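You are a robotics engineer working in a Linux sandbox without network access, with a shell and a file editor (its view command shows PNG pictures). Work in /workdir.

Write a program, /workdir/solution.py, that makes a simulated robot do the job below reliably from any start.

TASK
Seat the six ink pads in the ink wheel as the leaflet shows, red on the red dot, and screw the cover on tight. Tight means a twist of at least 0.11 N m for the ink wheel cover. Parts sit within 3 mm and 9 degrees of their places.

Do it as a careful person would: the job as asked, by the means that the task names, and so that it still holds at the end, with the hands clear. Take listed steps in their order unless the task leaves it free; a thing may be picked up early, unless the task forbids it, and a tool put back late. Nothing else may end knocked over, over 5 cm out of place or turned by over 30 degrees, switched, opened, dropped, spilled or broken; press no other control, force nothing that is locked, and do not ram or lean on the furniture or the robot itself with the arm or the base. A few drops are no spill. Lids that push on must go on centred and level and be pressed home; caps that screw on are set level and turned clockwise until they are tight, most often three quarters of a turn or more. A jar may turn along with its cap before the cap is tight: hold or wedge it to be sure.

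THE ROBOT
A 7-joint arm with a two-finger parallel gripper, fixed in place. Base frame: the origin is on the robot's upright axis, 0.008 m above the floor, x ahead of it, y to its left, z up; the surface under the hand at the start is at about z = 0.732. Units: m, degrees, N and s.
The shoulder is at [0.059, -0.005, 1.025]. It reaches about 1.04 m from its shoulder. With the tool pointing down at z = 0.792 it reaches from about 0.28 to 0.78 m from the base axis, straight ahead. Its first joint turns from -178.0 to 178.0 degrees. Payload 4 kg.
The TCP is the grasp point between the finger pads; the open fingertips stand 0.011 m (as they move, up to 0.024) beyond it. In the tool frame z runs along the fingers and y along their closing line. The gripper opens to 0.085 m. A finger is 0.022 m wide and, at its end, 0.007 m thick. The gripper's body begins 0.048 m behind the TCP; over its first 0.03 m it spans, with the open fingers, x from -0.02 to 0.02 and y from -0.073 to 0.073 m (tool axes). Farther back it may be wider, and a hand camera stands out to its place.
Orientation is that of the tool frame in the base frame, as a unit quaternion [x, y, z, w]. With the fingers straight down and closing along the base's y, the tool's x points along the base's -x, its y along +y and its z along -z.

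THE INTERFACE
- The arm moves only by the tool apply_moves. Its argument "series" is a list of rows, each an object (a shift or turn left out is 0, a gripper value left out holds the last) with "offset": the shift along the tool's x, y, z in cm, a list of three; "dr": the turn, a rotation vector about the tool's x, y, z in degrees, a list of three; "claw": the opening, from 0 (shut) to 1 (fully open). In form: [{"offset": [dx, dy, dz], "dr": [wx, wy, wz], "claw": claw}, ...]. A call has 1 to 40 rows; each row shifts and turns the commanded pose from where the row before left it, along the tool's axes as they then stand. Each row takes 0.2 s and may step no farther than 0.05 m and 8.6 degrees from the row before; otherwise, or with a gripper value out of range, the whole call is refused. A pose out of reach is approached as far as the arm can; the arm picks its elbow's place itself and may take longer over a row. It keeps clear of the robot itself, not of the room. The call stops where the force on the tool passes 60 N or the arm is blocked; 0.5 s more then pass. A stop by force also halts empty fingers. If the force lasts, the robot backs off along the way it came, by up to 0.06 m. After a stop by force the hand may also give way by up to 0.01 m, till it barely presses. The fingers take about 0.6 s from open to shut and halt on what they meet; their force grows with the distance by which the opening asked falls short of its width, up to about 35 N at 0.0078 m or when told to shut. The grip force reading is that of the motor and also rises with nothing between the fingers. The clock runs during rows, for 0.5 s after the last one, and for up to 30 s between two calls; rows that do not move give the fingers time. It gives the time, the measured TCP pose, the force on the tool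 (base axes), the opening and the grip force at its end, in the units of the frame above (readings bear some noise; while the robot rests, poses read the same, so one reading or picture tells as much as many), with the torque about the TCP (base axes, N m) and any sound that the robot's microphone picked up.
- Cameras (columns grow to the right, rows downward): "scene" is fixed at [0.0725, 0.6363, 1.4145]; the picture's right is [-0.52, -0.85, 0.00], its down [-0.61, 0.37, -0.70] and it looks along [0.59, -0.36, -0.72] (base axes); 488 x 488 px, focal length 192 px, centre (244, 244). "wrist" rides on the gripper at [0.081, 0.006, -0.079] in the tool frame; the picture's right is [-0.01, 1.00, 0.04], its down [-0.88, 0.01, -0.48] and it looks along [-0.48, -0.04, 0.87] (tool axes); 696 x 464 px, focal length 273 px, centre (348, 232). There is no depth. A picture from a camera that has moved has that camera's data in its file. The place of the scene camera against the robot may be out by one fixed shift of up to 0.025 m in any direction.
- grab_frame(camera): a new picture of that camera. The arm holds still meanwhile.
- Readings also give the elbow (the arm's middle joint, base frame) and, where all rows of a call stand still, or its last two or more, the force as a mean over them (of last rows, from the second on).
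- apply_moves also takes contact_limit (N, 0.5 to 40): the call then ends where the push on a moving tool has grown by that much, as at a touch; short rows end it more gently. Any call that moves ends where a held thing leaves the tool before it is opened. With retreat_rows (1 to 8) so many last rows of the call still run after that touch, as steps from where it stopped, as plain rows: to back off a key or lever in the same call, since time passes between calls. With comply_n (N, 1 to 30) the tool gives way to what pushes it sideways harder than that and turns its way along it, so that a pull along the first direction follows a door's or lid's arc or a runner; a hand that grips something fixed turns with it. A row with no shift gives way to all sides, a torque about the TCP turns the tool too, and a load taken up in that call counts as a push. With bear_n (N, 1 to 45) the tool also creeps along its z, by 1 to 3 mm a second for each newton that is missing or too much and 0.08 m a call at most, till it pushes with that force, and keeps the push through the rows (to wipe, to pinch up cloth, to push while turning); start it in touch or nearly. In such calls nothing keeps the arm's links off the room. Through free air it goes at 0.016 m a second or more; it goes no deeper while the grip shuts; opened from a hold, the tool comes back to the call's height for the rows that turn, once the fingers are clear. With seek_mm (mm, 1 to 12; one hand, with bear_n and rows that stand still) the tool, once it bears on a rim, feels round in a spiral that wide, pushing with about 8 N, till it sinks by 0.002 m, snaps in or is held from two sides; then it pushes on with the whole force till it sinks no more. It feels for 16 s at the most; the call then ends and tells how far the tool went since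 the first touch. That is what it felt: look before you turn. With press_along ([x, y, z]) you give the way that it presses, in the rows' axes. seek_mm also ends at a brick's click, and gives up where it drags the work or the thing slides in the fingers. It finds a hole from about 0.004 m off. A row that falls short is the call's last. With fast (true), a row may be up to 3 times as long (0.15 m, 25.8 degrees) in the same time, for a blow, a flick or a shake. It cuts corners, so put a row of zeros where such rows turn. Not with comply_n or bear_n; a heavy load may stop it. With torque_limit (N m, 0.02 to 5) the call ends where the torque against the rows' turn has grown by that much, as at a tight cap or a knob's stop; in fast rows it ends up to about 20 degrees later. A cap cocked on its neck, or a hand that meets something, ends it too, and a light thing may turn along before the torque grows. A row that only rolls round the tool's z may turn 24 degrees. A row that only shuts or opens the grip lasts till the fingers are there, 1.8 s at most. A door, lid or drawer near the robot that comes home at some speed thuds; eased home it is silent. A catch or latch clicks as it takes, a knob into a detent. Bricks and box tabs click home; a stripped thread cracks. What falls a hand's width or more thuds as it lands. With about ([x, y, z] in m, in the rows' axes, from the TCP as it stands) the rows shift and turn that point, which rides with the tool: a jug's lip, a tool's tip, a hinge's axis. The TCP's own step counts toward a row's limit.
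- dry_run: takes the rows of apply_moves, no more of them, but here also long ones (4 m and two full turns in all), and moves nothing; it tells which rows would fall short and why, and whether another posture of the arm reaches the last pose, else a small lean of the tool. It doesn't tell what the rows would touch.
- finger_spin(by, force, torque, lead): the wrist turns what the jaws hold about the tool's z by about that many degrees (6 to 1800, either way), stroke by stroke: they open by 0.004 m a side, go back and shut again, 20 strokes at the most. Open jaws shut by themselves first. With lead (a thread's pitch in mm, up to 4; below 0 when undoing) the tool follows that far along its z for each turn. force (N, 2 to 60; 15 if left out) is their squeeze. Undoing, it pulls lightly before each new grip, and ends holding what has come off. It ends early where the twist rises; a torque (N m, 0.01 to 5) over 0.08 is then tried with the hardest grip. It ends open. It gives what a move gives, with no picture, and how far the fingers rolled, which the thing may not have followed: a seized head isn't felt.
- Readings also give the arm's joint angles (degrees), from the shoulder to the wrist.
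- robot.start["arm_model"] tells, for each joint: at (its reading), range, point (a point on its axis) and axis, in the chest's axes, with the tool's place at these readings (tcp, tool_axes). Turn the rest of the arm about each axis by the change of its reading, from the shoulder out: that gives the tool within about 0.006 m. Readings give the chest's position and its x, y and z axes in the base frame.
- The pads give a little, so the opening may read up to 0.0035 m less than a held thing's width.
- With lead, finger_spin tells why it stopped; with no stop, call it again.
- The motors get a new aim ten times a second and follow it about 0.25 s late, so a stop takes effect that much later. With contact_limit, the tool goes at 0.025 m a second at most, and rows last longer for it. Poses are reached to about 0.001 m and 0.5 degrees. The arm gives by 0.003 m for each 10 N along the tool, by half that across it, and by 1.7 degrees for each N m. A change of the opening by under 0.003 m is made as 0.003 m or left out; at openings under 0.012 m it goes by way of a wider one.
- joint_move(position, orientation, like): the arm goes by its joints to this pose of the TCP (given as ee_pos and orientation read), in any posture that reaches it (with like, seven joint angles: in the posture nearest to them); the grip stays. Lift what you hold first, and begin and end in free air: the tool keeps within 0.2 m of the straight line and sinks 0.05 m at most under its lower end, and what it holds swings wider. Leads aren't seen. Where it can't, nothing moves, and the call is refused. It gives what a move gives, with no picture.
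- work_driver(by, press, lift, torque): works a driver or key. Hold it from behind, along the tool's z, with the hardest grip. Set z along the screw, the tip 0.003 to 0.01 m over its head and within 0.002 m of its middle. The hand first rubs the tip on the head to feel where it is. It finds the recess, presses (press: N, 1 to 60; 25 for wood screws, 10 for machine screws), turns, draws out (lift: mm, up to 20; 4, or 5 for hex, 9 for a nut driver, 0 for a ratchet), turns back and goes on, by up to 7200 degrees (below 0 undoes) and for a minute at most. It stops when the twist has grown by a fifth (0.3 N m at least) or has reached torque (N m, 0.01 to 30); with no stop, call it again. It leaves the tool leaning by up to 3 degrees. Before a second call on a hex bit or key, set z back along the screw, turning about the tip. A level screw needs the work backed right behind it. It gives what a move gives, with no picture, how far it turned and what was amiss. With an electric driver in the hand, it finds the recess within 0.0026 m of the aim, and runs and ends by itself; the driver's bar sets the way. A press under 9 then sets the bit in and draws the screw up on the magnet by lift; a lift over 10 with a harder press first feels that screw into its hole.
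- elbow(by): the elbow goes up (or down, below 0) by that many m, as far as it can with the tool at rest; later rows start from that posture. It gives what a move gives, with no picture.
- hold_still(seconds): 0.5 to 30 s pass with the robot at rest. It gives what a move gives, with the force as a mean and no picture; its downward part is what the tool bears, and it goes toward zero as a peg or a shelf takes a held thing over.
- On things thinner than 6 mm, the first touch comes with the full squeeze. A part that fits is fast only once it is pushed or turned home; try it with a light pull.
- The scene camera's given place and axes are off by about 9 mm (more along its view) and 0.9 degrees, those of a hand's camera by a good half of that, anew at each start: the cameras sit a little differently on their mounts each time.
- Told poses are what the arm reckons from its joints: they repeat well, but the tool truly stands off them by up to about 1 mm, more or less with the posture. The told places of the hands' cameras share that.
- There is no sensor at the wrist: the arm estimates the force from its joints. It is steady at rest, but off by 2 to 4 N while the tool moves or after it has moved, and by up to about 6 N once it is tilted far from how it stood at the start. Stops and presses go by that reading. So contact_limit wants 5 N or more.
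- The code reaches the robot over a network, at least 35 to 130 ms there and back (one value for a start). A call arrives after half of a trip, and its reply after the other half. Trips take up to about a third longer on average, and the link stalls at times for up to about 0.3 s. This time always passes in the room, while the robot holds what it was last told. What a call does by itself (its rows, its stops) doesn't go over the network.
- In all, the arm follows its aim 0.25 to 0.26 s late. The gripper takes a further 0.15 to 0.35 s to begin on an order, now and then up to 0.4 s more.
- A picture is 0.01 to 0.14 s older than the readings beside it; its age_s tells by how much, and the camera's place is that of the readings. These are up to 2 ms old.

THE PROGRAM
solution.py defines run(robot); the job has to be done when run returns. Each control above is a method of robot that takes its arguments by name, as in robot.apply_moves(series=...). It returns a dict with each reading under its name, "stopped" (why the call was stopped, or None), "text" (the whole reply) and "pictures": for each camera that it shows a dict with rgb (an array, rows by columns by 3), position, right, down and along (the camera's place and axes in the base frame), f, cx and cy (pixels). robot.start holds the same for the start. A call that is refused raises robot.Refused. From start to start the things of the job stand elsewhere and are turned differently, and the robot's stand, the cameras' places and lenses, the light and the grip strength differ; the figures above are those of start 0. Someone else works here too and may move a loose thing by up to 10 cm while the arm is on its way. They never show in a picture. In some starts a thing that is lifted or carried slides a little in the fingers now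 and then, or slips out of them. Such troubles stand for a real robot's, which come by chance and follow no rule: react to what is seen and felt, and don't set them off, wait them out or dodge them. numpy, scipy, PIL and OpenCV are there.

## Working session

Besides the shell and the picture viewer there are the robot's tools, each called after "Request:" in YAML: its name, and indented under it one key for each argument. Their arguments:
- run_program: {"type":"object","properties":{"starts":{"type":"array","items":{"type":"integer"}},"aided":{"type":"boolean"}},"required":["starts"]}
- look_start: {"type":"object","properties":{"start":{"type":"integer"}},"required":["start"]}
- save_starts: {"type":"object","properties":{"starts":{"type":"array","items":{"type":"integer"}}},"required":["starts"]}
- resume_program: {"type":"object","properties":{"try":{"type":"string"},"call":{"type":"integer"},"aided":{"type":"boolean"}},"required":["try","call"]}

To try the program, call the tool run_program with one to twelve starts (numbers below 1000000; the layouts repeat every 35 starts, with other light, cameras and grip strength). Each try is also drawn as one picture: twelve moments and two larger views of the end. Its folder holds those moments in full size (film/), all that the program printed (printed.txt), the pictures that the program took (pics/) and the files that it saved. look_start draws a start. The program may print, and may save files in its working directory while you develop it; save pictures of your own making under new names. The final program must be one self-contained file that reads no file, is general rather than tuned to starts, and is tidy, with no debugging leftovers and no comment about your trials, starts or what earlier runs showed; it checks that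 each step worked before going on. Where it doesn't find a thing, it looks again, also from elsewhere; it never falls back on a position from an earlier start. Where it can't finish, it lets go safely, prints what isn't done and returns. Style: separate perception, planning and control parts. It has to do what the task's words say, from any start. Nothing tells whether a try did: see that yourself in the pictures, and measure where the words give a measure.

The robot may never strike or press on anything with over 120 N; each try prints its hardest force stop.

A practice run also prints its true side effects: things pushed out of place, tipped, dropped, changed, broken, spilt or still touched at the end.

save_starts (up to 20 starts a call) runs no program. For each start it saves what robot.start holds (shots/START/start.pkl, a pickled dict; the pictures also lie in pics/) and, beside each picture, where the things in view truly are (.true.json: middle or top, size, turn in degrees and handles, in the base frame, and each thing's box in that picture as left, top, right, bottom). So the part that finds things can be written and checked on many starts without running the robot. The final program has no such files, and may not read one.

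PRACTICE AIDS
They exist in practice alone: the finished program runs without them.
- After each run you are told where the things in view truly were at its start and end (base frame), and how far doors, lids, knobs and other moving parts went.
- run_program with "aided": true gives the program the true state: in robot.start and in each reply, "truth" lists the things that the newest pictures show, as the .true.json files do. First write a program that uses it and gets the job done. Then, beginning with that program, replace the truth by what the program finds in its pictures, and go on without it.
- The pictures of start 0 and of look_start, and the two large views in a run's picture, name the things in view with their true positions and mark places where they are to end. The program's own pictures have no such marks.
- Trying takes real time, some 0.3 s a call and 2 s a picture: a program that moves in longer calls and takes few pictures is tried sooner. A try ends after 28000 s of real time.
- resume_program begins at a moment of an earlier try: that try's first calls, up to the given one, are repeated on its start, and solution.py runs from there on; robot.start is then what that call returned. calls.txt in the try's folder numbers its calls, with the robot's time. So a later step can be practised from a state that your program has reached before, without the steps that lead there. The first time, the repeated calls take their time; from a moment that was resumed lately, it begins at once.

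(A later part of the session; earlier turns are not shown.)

```bash
cd /workdir && cat src/8_arm.py
```

```text
# =====================================================================================
# Control
# =====================================================================================

class Failure(Exception):
    """The job can't go on."""


class Setback(Exception):
    """A step went wrong, but can be tried again."""


class Arm:
    """Moves the hand to poses and keeps track of the pose that it was last told."""

    def __init__(self, robot):
        self.robot = robot
        self.kinematics = Kinematics(robot.start)
        self.reading = robot.start
        self.aim = self.pose
        self.calibration = Calibration()

    @property
    def pose(self):
        return Pose(self.reading["ee_pos"], Rotation.from_quat(self.reading["orientation"]).as_matrix())

    @property
    def opening(self):
        return self.reading["width"]

    @property
    def twist(self):
        """The torque against a clockwise turn, seen from above."""
        return self.reading["wrist_torque"][2]

    def look(self):
        picture = self.robot.grab_frame(camera="wrist")["pictures"]["wrist"]
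        return View(picture, self.pose, self.opening, self.calibration)

    def look_at_room(self):
        return View(self.robot.grab_frame(camera="scene")["pictures"]["scene"])

    def order(self, control, **arguments):
        try:
            self.reading = control(**arguments)
        except self.robot.Refused as refusal:
            self.aim = self.pose
            raise Setback(f"a move was refused ({refusal})") from refusal

    def follow(self, poses, rest=0, **limits):
        """Go through the poses and rest for some rows; False if the arm was stopped on the way."""
        poses = list(poses) + [poses[-1]] * rest
        for first in range(0, len(poses), 40):
            rows = []
            for pose in poses[first:first + 40]:
                step = self.aim.inverse() @ pose
                rows.append({"offset": np.round(100 * step.p, 5).tolist(),
                             "dr": np.round(rotation_vector(step.R), 4).tolist()})
                self.aim = pose
            self.order(self.robot.apply_moves, series=rows, **limits)
            if self.reading["stopped"] or np.linalg.norm(self.pose.p - self.aim.p) > 0.01:
                self.aim = self.pose
                return False
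        return True

    def glide(self, poses, rest, **limits):
        """Follow poses in free air, where a gap between the hand and the aim shows that the aim has drifted."""
        arrived = self.follow(poses, rest, **limits)
        drift = self.aim.inverse() @ self.pose
        self.aim = self.aim @ Pose(0.7 * drift.p, rotation(0.3 * rotation_vector(drift.R)))
        return arrived

    def go(self, poses, rest):
        if not self.glide(poses, rest):
            raise Setback(self.reading["stopped"] or "the arm fell short")

    def move(self, goal, step=0.01, rest=1):
        self.go(self.kinematics.path(self.aim, goal, step), rest)

    def feel(self, goal, force, step=0.0015):
        """Creep toward the goal; True if the hand met something."""
        return not self.glide(self.kinematics.path(self.aim, goal, step), 1, contact_limit=force)

    def swing_to(self, goal):
        """Go to a pose in free air by the joints, ending with the elbow up."""
        self.order(self.robot.joint_move, position=goal.p.tolist(),
                   orientation=Rotation.from_matrix(goal.R).as_quat().tolist(),
                   like=self.kinematics.joints(goal).tolist())
        self.aim = self.pose if self.reading["stopped"] else goal

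    def keep_elbow_up(self):
        if abs(self.reading["joint angles"][2]) > 55:
            self.order(self.robot.elbow, by=0.3)
            self.aim = self.pose

    def grip(self, opening):
        self.order(self.robot.apply_moves, series=[{"claw": min(1.0, float(opening) / MAX_OPENING)}])

    def unscrew(self, degrees):
        self.order(self.robot.finger_spin, by=-degrees, force=40, lead=-1000 * THREAD_PITCH)
        self.aim = self.pose


class Worker:
    """The arm, with what it takes to get about over the table."""

    FREE_HEIGHT = 0.072     # of the fingertips over the mat, to pass over all that lies there

    def __init__(self, arm, scene):
        self.arm, self.scene = arm, scene
        self.kinematics = arm.kinematics
        self.planner = Planner(arm.kinematics, scene)

    def travel(self, goal, step=0.035, rest=1):
        self.arm.go(self.planner.route(self.arm.aim, goal, self.arm.opening, step), rest)

    def above(self, pose, opening):
        """The pose, drawn up till the fingers are clear of all that lies on the table."""
        lift = self.scene.wheel.mat_z + self.FREE_HEIGHT - lowest(pose, finger_solids(opening))
        return pose.shifted(max(lift, 0.0) * way_up(pose) / way_up(pose)[2])

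    def rise(self):
        self.arm.move(self.above(self.arm.aim, self.arm.opening), rest=2)


class Scout(Worker):
    """Takes the hand's camera round and keeps the scene up to date."""

    LOOKING_OPENING = 0.065
    # Roll, height, ahead, aside and tilt of the views that pin down the camera and the wheel.
    HIGH_VIEWS = [(135, 0.22, 0.0, -0.1), (45, 0.22, 0.06, 0.06), (-45, 0.22, 0.03, 0.1), (-135, 0.22, -0.05)]
    LOW_VIEWS = [(-120, 0.1, 0.03, 0.07), (-60, 0.12, 0.03, 0.0, -20), (0, 0.1, 0.04, -0.05),
                 (60, 0.12, 0.03, 0.0, 20), (120, 0.1, 0.03, -0.07)]

    def __init__(self, arm, scene):
        super().__init__(arm, scene)
        self.overview = []
        self.turns = itertools.count()

    def look_from(self, pose):
        self.arm.keep_elbow_up()
        self.travel(pose, rest=2)
        return self.arm.look()

    def seek_wheel(self):
        """Turn to where the wheel seems to be, or else all round, till the hand's camera has it."""
        z = TABLE_HINT + MAT_HEIGHT + PLATE_HEIGHT + 0.006
        hints = spot_wheel(self.arm.look_at_room(), z) + spot_wheel(self.arm.look(), z)
        hints.sort(key=lambda hint: -hint[0])
        for azimuth in [self.kinematics.azimuth(place) for _, place in hints] + [0, -50, -100, 50, 100]:
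            point = at_height(self.kinematics.shoulder + 0.45 * direction(azimuth), z + 0.3)
            self.arm.swing_to(hand_pose(point, self.kinematics.heading(point, 120)))
            view = self.arm.look()
            for _, place in spot_wheel(view, z):
                rim = find_rim(view, place, WHEEL_RADIUS, 0.022)
                if rim and find_dot(view, rim) is not None:
                    return rim.centre
        raise Setback("the ink wheel was not found")

    def sight_wheel(self, centre, views):
        sightings = []
        for settings in views:
            view = self.look_from(self.planner.vantage(centre, *settings))
            self.overview.append(view)
            for guess in [centre] + [place for _, place in spot_wheel(view, centre[2])]:
                rim = find_rim(view, guess, WHEEL_RADIUS, 0.022)
                dot = rim and find_dot(view, rim)
                if dot is not None and level_distance(rim.centre, centre) < 0.05:
                    sightings.append((view, rim, view.project(dot)))
                    break
        if len(sightings) < 3:
            raise Setback("the wheel is not where it was")
        return sightings

    def touch_plate(self, wheel):
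        """The plate's height, by a light touch in the nearest pocket."""
        spot = min((wheel.seat(slot).p for slot in range(1, 6)), key=np.linalg.norm)
        floor = hand_pose(spot + tip_reach(0.0) * UP, self.kinematics.heading(spot, 120))
        self.travel(floor.shifted(0.06 * UP))
        self.arm.feel(floor.shifted(0.01 * UP), force=10, step=0.005)
        touched = self.arm.feel(floor.shifted(-0.008 * UP), force=5)
        z = self.arm.pose.p[2] - tip_reach(0.0)
        self.arm.move(floor.shifted(0.09 * UP), step=0.02)
        if not touched or abs(z - wheel.centre[2]) > 0.004:
            raise Setback("the wheel's plate is not where it was seen")
        return z

    def measure_wheel(self):
        """Calibrate the hand's camera on the wheel, and the wheel by the camera and a touch."""
        def solve(plate_z=None):
            calibration, wheel, misfit = calibrate(sightings, plate_z)
            if misfit > 1.3:
                raise Setback("the views of the wheel disagree")
            self.arm.calibration = calibration
            return wheel

        self.arm.grip(0.0)
        self.overview = []
        sightings = self.sight_wheel(self.seek_wheel(), self.HIGH_VIEWS)
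        sightings += self.sight_wheel(solve().centre, self.LOW_VIEWS)
        self.scene.wheel = solve(self.touch_plate(solve()))
        for view in self.overview:
            view.correct(self.arm.calibration)

    def look_over(self):
        self.arm.grip(0.0)
        return [self.look_from(pose) for pose in self.planner.overview(next(self.turns))]

    def look_closely(self, place):
        self.arm.grip(self.LOOKING_OPENING)
        return [self.look_from(pose) for pose in self.planner.close_ups(place, self.LOOKING_OPENING, self.arm.aim)]

    def identify(self, name, views, place, half, rises=(0.0, 0.014, 0.028)):
        """Fits, by name, of the cover or else of all pads round a place, at these heights over the mat."""
        scene, wheel = self.scene, self.scene.wheel
        z = wheel.mat_z + wheel.scale * (0.036 if name == COVER else 0.009)
        charts = [Chart(at_height(place, z + rise), half, 0.003 if half > 0.2 else 0.002) for rise in rises]
        if name == COVER:
            fit = find_cover(views, charts, wheel, scene.stands)
            return {COVER: fit} if fit else {}
        pads = find_pads(views, charts, wheel, scene.stands)
        scene.tints = scene.tints or learn_inks(pads)
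        return name_pads(pads, scene.tints) if scene.tints else {}

    def take_stock(self):
        """Read the leaflet and find its stand, the six pads and the cover."""
        scene, earlier = self.scene, list(self.overview)
        scene.stands = find_stands(self.overview, scene.wheel)
        for _ in range(5):
            views = self.look_over()
            self.overview += views
            scene.stands = find_stands(self.overview, scene.wheel)
            readings = Counter(filter(None, map(read_leaflet, self.overview)))
            if readings and max(readings.values()) >= max(2, 0.7 * sum(readings.values())):
                scene.order = max(readings, key=readings.get)
            for name in ("red", COVER) if scene.stands else ():
                for found, fit in self.identify(name, earlier + views, scene.wheel.centre, 0.55, (0.0,)).items():
                    scene.poses[found] = fit.pose
            if scene.order and len(scene.poses) == len(HUES) + 1:
                return
            earlier = views
        raise Failure("not all parts were found" if scene.order else "the leaflet could not be read")

    def update(self, name, views, place, half):
        """Note where these views show a thing, and any others that are plain to see; False if they don't."""
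        fits = self.identify(name, views, place, half) if views else {}
        for found, fit in fits.items():
            if found == name or fit.support > 0.82:
                self.scene.poses[found] = fit.pose
        return name in fits

    def search(self, name):
        """Look over the whole table for a thing that isn't where it was."""
        views = []
        for _ in range(3):
            views += self.look_over()
            if self.update(name, views, self.scene.wheel.centre, 0.6):
                return
        raise Failure(f"{called(name)} is nowhere to be seen")

    def is_there(self, name, views, within):
        """Whether the views show the thing within this distance of where the scene has it."""
        scene = self.scene
        sightings = [(view, scene.likeness(name, view)) for view in views]
        fit = settle(scene.solid(name), scene.poses[name], sightings, (3, 2, 1), SLIDING)
        return fit.support > 0.55 and np.linalg.norm(fit.pose.p - scene.poses[name].p) < within

    def locate(self, name):
        """Find a thing's exact pose, and what stands round it, from close by."""
        scene = self.scene
        for _ in range(5):
            place = scene.middle(name)
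            views = self.look_closely(place)
            if not self.update(name, views, place, 0.15):
                self.search(name)
            elif level_distance(scene.middle(name), place) < 0.02 and self.is_there(name, views[-1:], 0.002):
                pads = [pose for other, pose in scene.poses.items() if other != COVER]
                scene.clutter = find_clutter(self.overview + views, place, scene.wheel, pads)
                return
        raise Setback(f"{called(name)} could not be made out")

    def follow_wheel(self, view):
        """Follow a small shift of the wheel by this view; False if it doesn't show the wheel there."""
        wheel = refind_wheel(view, self.scene.wheel, 0.008)
        if wheel:
            self.scene.move_wheel(wheel)
        return wheel is not None

    def find_wheel_again(self):
        """Look down on the open wheel, wherever it has gone."""
        scene, known = self.scene, self.scene.wheel
        self.arm.grip(0.0)
        poses = [self.planner.vantage(known.centre, roll, height, 0.04)
                 for height in (0.14, 0.22) for roll in (0, 70, -70)]
        for view in map(self.look_from, self.planner.usable(poses, 0.0)):
            for place in [known.centre] + [place for _, place in spot_wheel(view, known.centre[2])]:
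                wheel = refind_wheel(view, replace(known, centre=place), 0.015)
                if wheel and view.shows(view.project([wheel.seat(slot).p for slot in range(6)])).all():
                    scene.move_wheel(turned_to_red(view, wheel, scene.tints["red"]))
                    return
        raise Setback("the wheel could not be made out")

    def sees_seated(self, ink, views):
        """Whether the views show this ink's pad in its pocket."""
        self.scene.poses[ink] = self.scene.seat(ink)
        return self.is_there(ink, views, 0.0022)

    def unseated_inks(self):
        """The inks whose pads a look all round the wheel doesn't show in their pockets."""
        views = self.look_closely(self.scene.wheel.centre + 0.03 * UP)
        return [ink for ink in self.scene.order if not self.sees_seated(ink, views)]

    def bare_places(self, name):
        """Places on the mat with room for this thing."""
        spots = find_bare_mat(self.look_over(), self.scene.wheel, self.scene.obstacles(without=name))
        needed = 0.8 * self.scene.wheel.radius if name == COVER else 0.035
        return [place for room, place in spots
                if room > needed and level_distance(place, self.scene.wheel.centre) > 1.3 * needed + self.scene.wheel.radius]


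class Hand(Worker):
    """Picks things up, carries them, sets them down and turns the cover's knob."""

    STROKE = 180.0          # of each turn of the knob
    PRESS = 0.002           # aiming this much lower holds the wheel down on its mat

    def __init__(self, arm, scene, scout):
        super().__init__(arm, scene)
        self.scout = scout
        self.grip = None
        self.source = None
        self.wheel_is_sure = False

    def shut(self, name, width, opening=0.0):
        self.arm.grip(opening)
        if abs(self.arm.opening - width) > 0.004:
            raise Setback(f"the fingers missed {called(name)}")

    def reach(self, goal):
        self.arm.feel(goal, force=9, step=0.003)
        if np.linalg.norm(self.arm.pose.p - goal.p) > 0.003:
            raise Setback("the fingers met something")

    def pick(self, name, grip):
        arm, scene = self.arm, self.scene
        self.source = scene.poses[name]
        goal = self.source @ grip.reach
        self.travel(self.above(goal, grip.opening))
        arm.grip(grip.opening)
        arm.move(goal.shifted(0.035 * way_up(goal)), rest=2)
        if not self.scout.is_there(name, [arm.look()], 0.002):
            raise Setback(f"{called(name)} is not where it was")
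        scene.misgrips.append(goal)
        self.reach(goal)
        scene.held = name
        self.grip = replace(grip, hold=grip.hold @ Pose(goal.local(arm.pose.p) * (1, 0, 1)))
        self.shut(name, grip.width)
        self.check_hold(arm.look(), resting=True)
        scene.misgrips.pop()

    def check_hold(self, view, resting=False):
        """See how the thing sits between the fingers now."""
        scene, name = self.scene, self.scene.held
        expected = view.tool @ self.grip.hold.inverse()
        fit = fit_held(view, scene.likeness(name, view), scene.solid(name), expected, resting)
        if fit.support < 0.45 or self.arm.opening < self.grip.width - 0.004:
            raise Setback(f"{called(name)} is not held as it should be")
        self.grip = replace(self.grip, hold=fit.pose.inverse() @ view.tool)

    def carry(self, target):
        """Lift what is held and bring it over the target, high enough to clear the stud and the knob."""
        def raised(thing):
            bottom = thing.p[2] if self.scene.held == COVER else lowest(thing, [self.scene.solid(self.scene.held)])
            return thing.shifted((self.scene.wheel.mat_z + 0.059 - bottom) * UP) @ self.grip.hold

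        self.arm.move(raised(self.arm.aim @ self.grip.hold.inverse()), rest=0)
        self.travel(raised(target), step=0.025, rest=2)

    def lower(self, target):
        """Lower what is held, in steps that steer it true, till it bears; how far it is still up."""
        arm, goal, drift = self.arm, target @ self.grip.hold, np.zeros(3)
        for height in (0.022, 0.012):
            arm.feel(goal.shifted(height * UP - drift), force=10, step=0.004)
            drift += 0.7 * (arm.pose.p - goal.p) * (1, 1, 0)
        arm.feel(goal.shifted(-0.008 * UP - drift), force=7)
        if arm.opening < self.grip.width - 0.004:
            raise Setback(f"{called(self.scene.held)} has slipped out")
        return arm.pose.p[2] - goal.p[2]

    def release(self):
        """Open the fingers just enough and draw them off."""
        scene = self.scene
        if scene.held:
            pose = self.arm.pose @ self.grip.hold.inverse()
            scene.poses[scene.held] = pose.at_height(min(pose.p[2], scene.wheel.centre[2] + THREAD_DEPTH))
            scene.held = None
        if 0.015 < self.arm.opening < 0.05:
            self.arm.grip(self.arm.opening + 0.010)
        self.rise()

    def set_down(self, target):
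        self.carry(target)
        self.lower(target)
        self.release()

    def let_go(self):
        """Put back whatever is still held, and lift the hand clear."""
        if self.scene.held:
            self.arm.grip(0.0)
            shift = (self.arm.pose @ self.grip.hold.inverse()).p - self.source.p
            if self.arm.opening > 0.015 and np.linalg.norm(shift) > 0.006:
                self.set_down(self.source)
        self.release()

    def set_aside(self, name, transfer):
        self.pick(name, transfer.grip)
        self.set_down(transfer.target)

    def put_on_wheel(self, name, transfer):
        """Take a pad to its pocket or the cover to the stud, and let go once it has sunk in."""
        scene, on_wheel = self.scene, self.scene.wheel.frame.inverse() @ transfer.target
        self.pick(name, transfer.grip)
        self.carry(transfer.target)
        for shift in ((0, 0), (1.4, 0), (-1.4, 0), (0, 1.4), (0, -1.4)):
            view = self.arm.look()
            self.check_hold(view)
            if not self.scout.follow_wheel(view) and not self.wheel_is_sure:
                self.let_go()
                self.scout.find_wheel_again()
                self.wheel_is_sure = True
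                raise Setback("the wheel was not seen in its place")
            target = scene.wheel.frame @ on_wheel
            heading = upright((0, 0, 0), (target @ self.grip.hold).yaw)
            if self.lower(target.shifted(heading.apply((*shift, 0)) / 1000)) < 0.0045:
                self.wheel_is_sure = False
                return self.release()
            self.arm.move(self.arm.aim.shifted(0.02 * UP), rest=2)
        raise Setback(f"{called(name)} does not go in")

    def screw_down(self):
        """Turn the cover clockwise, stroke by stroke; True once it has twice proved tight."""
        arm, scene, proofs = self.arm, self.scene, 0
        grip, start = self.planner.knob_hold(self.STROKE / 2)
        self.travel(self.above(start, grip.opening))
        arm.grip(grip.opening)
        self.reach(start)
        for _ in range(18):
            self.shut(COVER, grip.width, grip.width - 0.003)
            helix = [start.nudged((0, 0, 1000 * (self.PRESS + THREAD_PITCH * angle / 360), 0, 0, angle))
                     for angle in np.linspace(0.0, self.STROKE, 40)]
            runs_free = arm.follow(helix, torque_limit=0.25)
            arm.grip(grip.opening)
            proofs += not runs_free and self.pull_tight(grip)
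            if proofs == 2:
                return True
            turned = self.kinematics.roll(start) - self.kinematics.roll(arm.pose)
            cover = scene.poses[COVER].nudged((0, 0, -1000 * THREAD_PITCH * turned / 360, 0, 0, -turned))
            scene.poses[COVER] = cover.at_height(max(cover.p[2], scene.wheel.centre[2]))
            grip, start = self.planner.knob_hold(self.STROKE / 2)
            arm.move(start)
        return False

    def pull_tight(self, grip):
        """Turn on degree by degree; True if the twist that goes as the fingers open is enough.

        The twist's reading wanders as the arm moves, so only that last change is trusted.
        """
        arm, slack = self.arm, self.arm.twist
        self.shut(COVER, grip.width)
        arm.follow([arm.aim.shifted(-self.PRESS * UP)], rest=1)
        for _ in range(8):
            arm.follow([arm.aim.nudged((0, 0, 0, 0, 0, 1.0))], rest=1)
            if arm.twist - slack > 3 * TIGHT_TWIST:
                break
        twist = arm.twist
        arm.grip(grip.opening)
        return twist - arm.twist > 2 * TIGHT_TWIST

    def unscrew(self):
        grip, start = self.planner.knob_hold(0.0)
        self.travel(self.above(start, grip.opening))
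        self.arm.grip(grip.opening)
        self.reach(start)
        self.arm.unscrew(1.2 * 360 * THREAD_DEPTH / THREAD_PITCH)
        self.release()
```

```bash
cd /workdir && cat src/9_job.py src/7_planning.py
```

```text
# =====================================================================================
# The job
# =====================================================================================

class Job:
    """The steps in their order. Each one returns True once it has seen that its aim is met."""

    AWKWARD = 8.0       # a transfer that costs more may be better done with a stop on the mat

    def __init__(self, robot):
        self.arm, self.scene = Arm(robot), Scene()
        self.planner = Planner(self.arm.kinematics, self.scene)
        self.scout = Scout(self.arm, self.scene)
        self.hand = Hand(self.arm, self.scene, self.scout)

    def persist(self, aim, tries, step, *arguments):
        """Repeat a step till its aim is met."""
        for _ in range(tries):
            try:
                if step(*arguments):
                    return
            except Setback as setback:
                print(f"Trying again to {aim}: {setback}.")
                self.stand_clear()
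        raise Failure(f"could not {aim}")

    def stand_clear(self):
        for _ in range(3 if self.scene.wheel else 0):
            with suppress(Setback):
                return self.hand.let_go()

    def survey(self):
        if self.scene.wheel is None:
            self.scout.measure_wheel()
        self.scout.take_stock()
        return True

    def seat_pad(self, ink):
        self.scout.locate(ink)
        if self.scene.is_seated(ink):
            return True
        direct = self.planner.to_seat(ink)
        if direct.cost > self.AWKWARD:
            aside = self.planner.to_bare_mat(ink, self.scout.bare_places(ink))
            if aside.cost < direct.cost - 2.0:
                self.hand.set_aside(ink, aside)
                return False
        if direct.grip is None:
            raise Setback(f"there is no way to take {called(ink)}")
        self.hand.put_on_wheel(ink, direct)
        view = self.arm.look()
        self.scout.follow_wheel(view)
        return self.scout.sees_seated(ink, [view])

    def fill_wheel(self):
        inks = list(itertools.filterfalse(self.scene.is_seated, self.scene.order))
        if not inks:
            self.scout.find_wheel_again()
            inks = self.scout.unseated_inks()
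        for ink in inks:
            self.persist(f"seat {called(ink)}", 10, self.seat_pad, ink)
        return not inks

    def take_cover_off(self):
        aside = self.planner.to_bare_mat(COVER, self.scout.bare_places(COVER))
        if aside.grip is None:
            raise Setback("there is no way to take the cover off")
        self.hand.set_aside(COVER, aside)

    def set_cover_on(self):
        if self.scene.is_covered():
            self.scout.locate(COVER)
            if self.scene.cover_gap() < THREAD_DEPTH + 0.003:
                return True
            if self.scene.is_covered():
                self.take_cover_off()
        self.persist("fill the wheel", 6, self.fill_wheel)
        self.scout.locate(COVER)
        transfer = self.planner.to_stud()
        if transfer.grip is None:
            raise Setback("there is no way to take the cover")
        self.hand.put_on_wheel(COVER, transfer)
        return False

    def close_wheel(self):
        scene = self.scene
        self.persist("set the cover on", 8, self.set_cover_on)
        tight = self.hand.screw_down()
        self.hand.rise()
        self.scout.locate(COVER)
        scene.move_wheel(replace(scene.wheel, centre=at_height(scene.middle(COVER), scene.wheel.centre[2])))
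        if scene.cover_gap() < 0.7 * THREAD_DEPTH:
            return tight
        self.hand.unscrew()
        self.scout.locate(COVER)
        self.take_cover_off()
        return False

    def undone(self):
        """In words, what is left of the job."""
        scene = self.scene
        inks = [ink for ink in HUES if not (scene.order and ink in scene.poses and scene.is_seated(ink))]
        return ", ".join([f"seating {called(ink)}" for ink in inks] + ["screwing the cover on tight"])


def run(robot):
    job = Job(robot)
    try:
        job.persist("find the wheel and its parts", 5, job.survey)
        job.persist("screw the cover on tight", 3, job.close_wheel)
        print(f"Done: clockwise from the red dot sit {', '.join(job.scene.order)}, and the cover is tight.")
    except Failure as failure:
        print(f"Stopped: {failure}. Not done: {job.undone()}.")
    finally:
        job.stand_clear()
# ---- the scene ----------------------------------------------------------------------

COVER = "cover"


def called(name):
    return "the cover" if name == COVER else f"the {name} pad"


@dataclass
class Scene:
    """What is known of the table. Each pad goes by its ink's name."""
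    wheel: Wheel = None
    stands: Stands = None
    order: tuple = None
    tints: dict = None
    poses: dict = field(default_factory=dict)
    held: str = None
    clutter: np.ndarray = field(default_factory=lambda: np.zeros((0, 3)))
    misgrips: list = field(default_factory=list)    # tool poses at which a grip has failed

    def solid(self, name):
        return (knob_solid if name == COVER else pad_solid)(self.wheel.scale)

    def likeness(self, name, view):
        return darkness(view.rgb) if name == COVER else inkiness(view.rgb, self.tints[name])

    def middle(self, name):
        return self.poses[name].apply(self.wheel.scale * (KNOB_MIDDLE if name == COVER else PAD_MIDDLE))

    def seat(self, ink):
        return self.wheel.seat(self.order.index(ink))

    def is_seated(self, ink):
        miss = self.seat(ink).inverse() @ self.poses[ink]
        return (np.linalg.norm(miss.apply(PAD_MIDDLE) - PAD_MIDDLE) < 0.0022
                and np.linalg.norm(rotation_vector(miss.R)) < 7.0)

    def is_covered(self):
        return level_distance(self.poses[COVER].p, self.wheel.centre) < 1.9 * self.wheel.radius

    def cover_gap(self):
        """How far the cover is from being screwed down; infinite if it isn't level on the stud."""
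        cover, centre = self.poses[COVER], self.wheel.centre
        on_stud = level_distance(self.middle(COVER), centre) < 0.003 and cover.tilt < 7.0
        return cover.p[2] - centre[2] if on_stud else np.inf

    def move_wheel(self, wheel):
        """Take the wheel's new pose; the seated pads ride along."""
        for ink in list(filter(self.is_seated, self.order)):
            self.poses[ink] = wheel.frame @ self.wheel.frame.inverse() @ self.poses[ink]
        self.wheel = wheel

    def obstacles(self, without=None):
        """Points on all that stands on the table, but for one pad or the cover."""
        if self.wheel is None:
            return self.clutter
        scale = self.wheel.scale
        disc = np.vstack([circle(WHEEL_RADIUS * share, int(120 * share)) for share in (1.0, 0.8, 0.6, 0.4)])
        stud = prism(circle(0.006, 8), [(1.0, 0.012), (1.0, 0.022), (0.5, STUD_HEIGHT)])
        corners = pad_outline()
        edge = np.vstack([corners + k / 3 * (np.roll(corners, 1, axis=0) - corners) for k in range(3)])
        pad = prism(edge, [(1.0, 0.0), (1.0, 0.008), (1.0, PAD_BODY), (0.88, PAD_HEIGHT)])
        cover = np.vstack([disc + COVER_HEIGHT * UP, knob_solid(1.0)])
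        parts = [self.clutter, self.wheel.frame.apply(scale * np.vstack([disc, stud]))]
        parts += [pose.apply(scale * (cover if name == COVER else pad))
                  for name, pose in self.poses.items() if name != without]
        if self.stands:
            parts.append(self.stands.points - 0.008 * self.stands.frame.R[:, 0])
        return np.vstack(parts)


@lru_cache(maxsize=None)
def hand_faces(opening_mm):
    """The bounding planes of each convex part of the hand."""
    solids = finger_solids(opening_mm / 1000) + body_solids()
    return [np.unique(ConvexHull(solid).equations.round(6), axis=0) for solid in solids]


def clearance(pose, opening, obstacles):
    """The least distance from the hand to the obstacle points, up to 0.03."""
    points = pose.local(obstacles)
    points = points[(abs(points - (0.016, 0.0, -0.16)) < (0.13, 0.11, 0.22)).all(axis=1)]
    return min((faces[:, :3] @ points.T + faces[:, 3:]).max(axis=0).min(initial=0.03)
               for faces in hand_faces(round(1000 * opening)))


# ---- grips --------------------------------------------------------------------------

def way_up(pose):
    """The steepest way in which the fingers can slide off what stands between them."""
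    return unit(UP - pose.R[2, 1] * pose.R[:, 1])


@dataclass
class Grip:
    """A way to hold a thing: the tool's pose in the thing's frame before and after the fingers shut.

    The two differ where the fingers come in askew and set the thing straight as they shut.
    """
    reach: Pose
    hold: Pose
    width: float
    cost: float

    @property
    def opening(self):
        return self.width + 0.010

    def moved(self, frame):
        return replace(self, reach=frame @ self.reach, hold=frame @ self.hold)


def make_grip(heading, pitch, askew, width, tips_z, cost):
    """A grip across the z axis, pitched about the closing line, with the fingers' lowest edge at tips_z."""
    contact = Pose((-0.005 * np.clip(pitch / 20, -1, 1), 0.0, tip_reach(width) - 0.004)).inverse()
    turned = hand_pose((0.0, 0.0, 0.0), heading).nudged((0, 0, 0, 0, pitch, 0))
    turned = turned.shifted(UP * (tips_z - lowest(turned @ contact, finger_solids(width))))
    return Grip(turned.nudged((0, 0, 0, askew, 0, 0)) @ contact, turned @ contact, width,
                cost + abs(pitch) / 20 + abs(askew) / 4)


@lru_cache(maxsize=None)
def pad_grips(scale):
    """Grips on two parallel faces are best; those on a long side or end to end serve at need."""
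    ways = ([(heading, PAD_WIDTH, 0.0, 0.0) for heading in (15, -15, 165, -165)]
            + [(heading, 2 * PAD_RADIUS, 0.0, 1.5) for heading in (35, -35, 145, -145)]
            + [(heading, PAD_RADIUS + PAD_TIP, (PAD_RADIUS - PAD_TIP) / 2, 4.0) for heading in (90, -90)])
    tips_z = scale * POCKET_WALL + 0.0018
    return [make_grip(heading, pitch, askew, scale * width, tips_z, cost).moved(Pose((scale * x, 0.0, 0.0)))
            for heading, width, x, cost in ways for pitch in range(-50, 51, 5) for askew in (0, -6, 6, -12, 12)]


@lru_cache(maxsize=None)
def knob_grips(scale):
    return [make_grip(heading, pitch, 0, scale * KNOB_WIDTH, scale * COVER_HEIGHT + 0.005, 0.0)
            for heading in range(15, 360, 30) for pitch in range(-45, 46, 5)]


# ---- poses and paths ----------------------------------------------------------------

@dataclass
class Transfer:
    """A way to take a thing from where it is to a target pose."""
    cost: float = np.inf
    grip: Grip = None
    target: Pose = None


class Planner:
    """Chooses poses and paths that the arm can take without touching anything."""

    def __init__(self, kinematics, scene):
        self.kinematics, self.scene = kinematics, scene

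    def vantage(self, place, roll, height, ahead, aside=0.0, tilt=0.0, lean=0.0):
        """A pose that looks at a place; tilted sideways and leant toward the arm about that place."""
        heading, azimuth = self.kinematics.heading(place, roll), self.kinematics.azimuth(place)
        pose = hand_pose(UP * height + ahead * direction(heading) + aside * direction(heading + 90.0), heading)
        turn = rotation(tilt * direction(azimuth) + lean * direction(azimuth - 90.0))
        return self.kinematics.within_reach(Pose(place, turn) @ pose, place)

    def usable(self, poses, opening):
        obstacles = self.scene.obstacles()
        return [pose for pose in poses
                if self.kinematics.comfortable(pose) and clearance(pose, opening, obstacles) > 0.01]

    def overview(self, turn):
        """Poses high over the table round the wheel; each turn brings others."""
        shoulder, centre = self.kinematics.shoulder, self.scene.wheel.centre
        rounds = [[(18, 0.04, 90), (14, 0.08, 130), (0, 0.06, 150), (-22, 0.08, 150), (-30, 0.10, 90), (-15, 0.20, 45)],
                  [(-40, 0.12, 140), (-20, 0.04, 100), (-25, 0.22, 60), (-5, 0.10, 0), (15, 0.20, -45),
                   (25, 0.06, -100), (5, 0.04, -140), (-15, 0.08, -150)]]
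        poses = []
        for swung, nearer, roll in rounds[turn % 2]:
            outward = direction(self.kinematics.azimuth(centre) + swung * (1 + 0.2 * (turn // 2 % 3)))
            place = at_height(shoulder + (level_distance(centre, shoulder) - nearer) * outward, centre[2])
            poses.append(self.vantage(place, roll, 0.2, 0.04))
        return self.usable(poses, 0.0)

    def close_ups(self, place, opening, start):
        """Three poses that show a place from near and from sides as different as there is room for."""
        height = max(0.075, self.scene.wheel.mat_z + 0.09 - place[2])
        poses = self.usable([self.vantage(place, roll, height, ahead, lean=lean) for roll in range(-150, 151, 30)
                             for ahead, lean in ((-0.035, 0), (0.02, 0), (0.03, 20), (0.03, -15))], opening)
        if len(poses) < 3:
            return poses
        sights = unit(np.array([pose.apply(CAMERA_IN_TOOL) for pose in poses]) - place)
        triples = np.array(list(itertools.combinations(range(len(poses)), 3)))
        a, b, c = sights[triples.T]
        leans = np.array([angle_between(pose.R[:, 2], -UP) for pose in poses])
        merit = abs(np.cross(b - a, c - a)[:, 2]) - 0.004 * leans[triples].sum(axis=1)
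        chosen = [poses[k] for k in triples[merit.argmax()]]
        first, last = (abs(self.kinematics.roll(pose) - self.kinematics.roll(start)) for pose in chosen[::2])
        return chosen if first < last else chosen[::-1]

    def route(self, start, goal, opening, step):
        """A path between two poses in free air, which backs off the stands and rises as it has to."""
        obstacles = self.scene.obstacles(without=self.scene.held)
        away = 0.4 * UP - self.scene.stands.frame.R[:, 0] if self.scene.stands else UP
        wanted = min(0.008, clearance(start, opening, obstacles), clearance(goal, opening, obstacles)) - 0.001
        routes = []
        for detour in (0.0, 0.04, 0.08, 0.12, 0.17):
            stops = [start, start.shifted(detour * away), goal.shifted(detour * away), goal] if detour else [start, goal]
            poses = [pose for a, b in zip(stops, stops[1:]) for pose in self.kinematics.path(a, b, step)]
            room = min(clearance(pose, opening, obstacles) for pose in poses)
            if room >= wanted:
                return poses
            routes.append((room, poses))
        return max(routes, key=lambda route: route[0])[1]

    def strain(self, pose, opening, obstacles):
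        """What it costs to come down to this pose; infinite where it can't be done."""
        wheel = self.scene.wheel
        if (lowest(pose, body_solids()) < wheel.mat_z + 0.012
                or lowest(pose, finger_solids(opening)) < wheel.table_z + 0.002
                or not all(map(self.kinematics.comfortable, (pose, pose.shifted(0.06 * UP))))):
            return np.inf
        room = min(clearance(stop, opening, obstacles) for stop in (pose, pose.shifted(0.015 * way_up(pose))))
        failures = sum(np.linalg.norm(pose.p - other.p) < 0.01 and np.linalg.norm(pose.R - other.R) < 0.4
                       for other in self.scene.misgrips)
        return ((max(0.0, 0.006 - room) / 0.003) ** 2 + 3.0 * failures
                + max(0.0, abs(self.kinematics.roll(pose)) - 130) / 30)

    def transfer(self, name, grips, targets):
        """The cheapest way to take a thing to one of the targets with one of the grips."""
        source, obstacles = self.scene.poses[name], self.scene.obstacles(without=name)
        best = Transfer()
        for grip in sorted(grips, key=lambda grip: grip.cost):
            if grip.cost >= best.cost:
                break
            cost = grip.cost + self.strain(source @ grip.reach, grip.opening, obstacles)
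            for target in targets:
                if cost >= best.cost:
                    break
                total = cost + self.strain(target @ grip.hold, grip.opening, obstacles)
                if total < best.cost:
                    best = Transfer(total, grip, target)
        return best

    def to_seat(self, ink):
        return self.transfer(ink, pad_grips(self.scene.wheel.scale), [self.scene.seat(ink)])

    def to_stud(self):
        wheel = self.scene.wheel
        targets = [upright(wheel.centre + THREAD_DEPTH * UP, yaw) for yaw in range(0, 360, 30)]
        return self.transfer(COVER, knob_grips(wheel.scale), targets)

    def to_bare_mat(self, name, places):
        grips = (knob_grips if name == COVER else pad_grips)(self.scene.wheel.scale)
        return self.transfer(name, grips, [upright(place, yaw) for place in places for yaw in range(0, 360, 30)])

    def knob_hold(self, roll):
        """The upright grip, nearest to this roll, on the knob of the cover on the stud, and the tool's pose."""
        cover, wheel = self.scene.poses[COVER], self.scene.wheel
        cover = upright(at_height(wheel.centre, cover.p[2]), cover.yaw)
        grip = min((grip for grip in knob_grips(wheel.scale) if grip.cost == 0),
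                   key=lambda grip: abs(self.kinematics.roll(cover @ grip.hold) - roll))
        return grip, cover @ grip.hold
```

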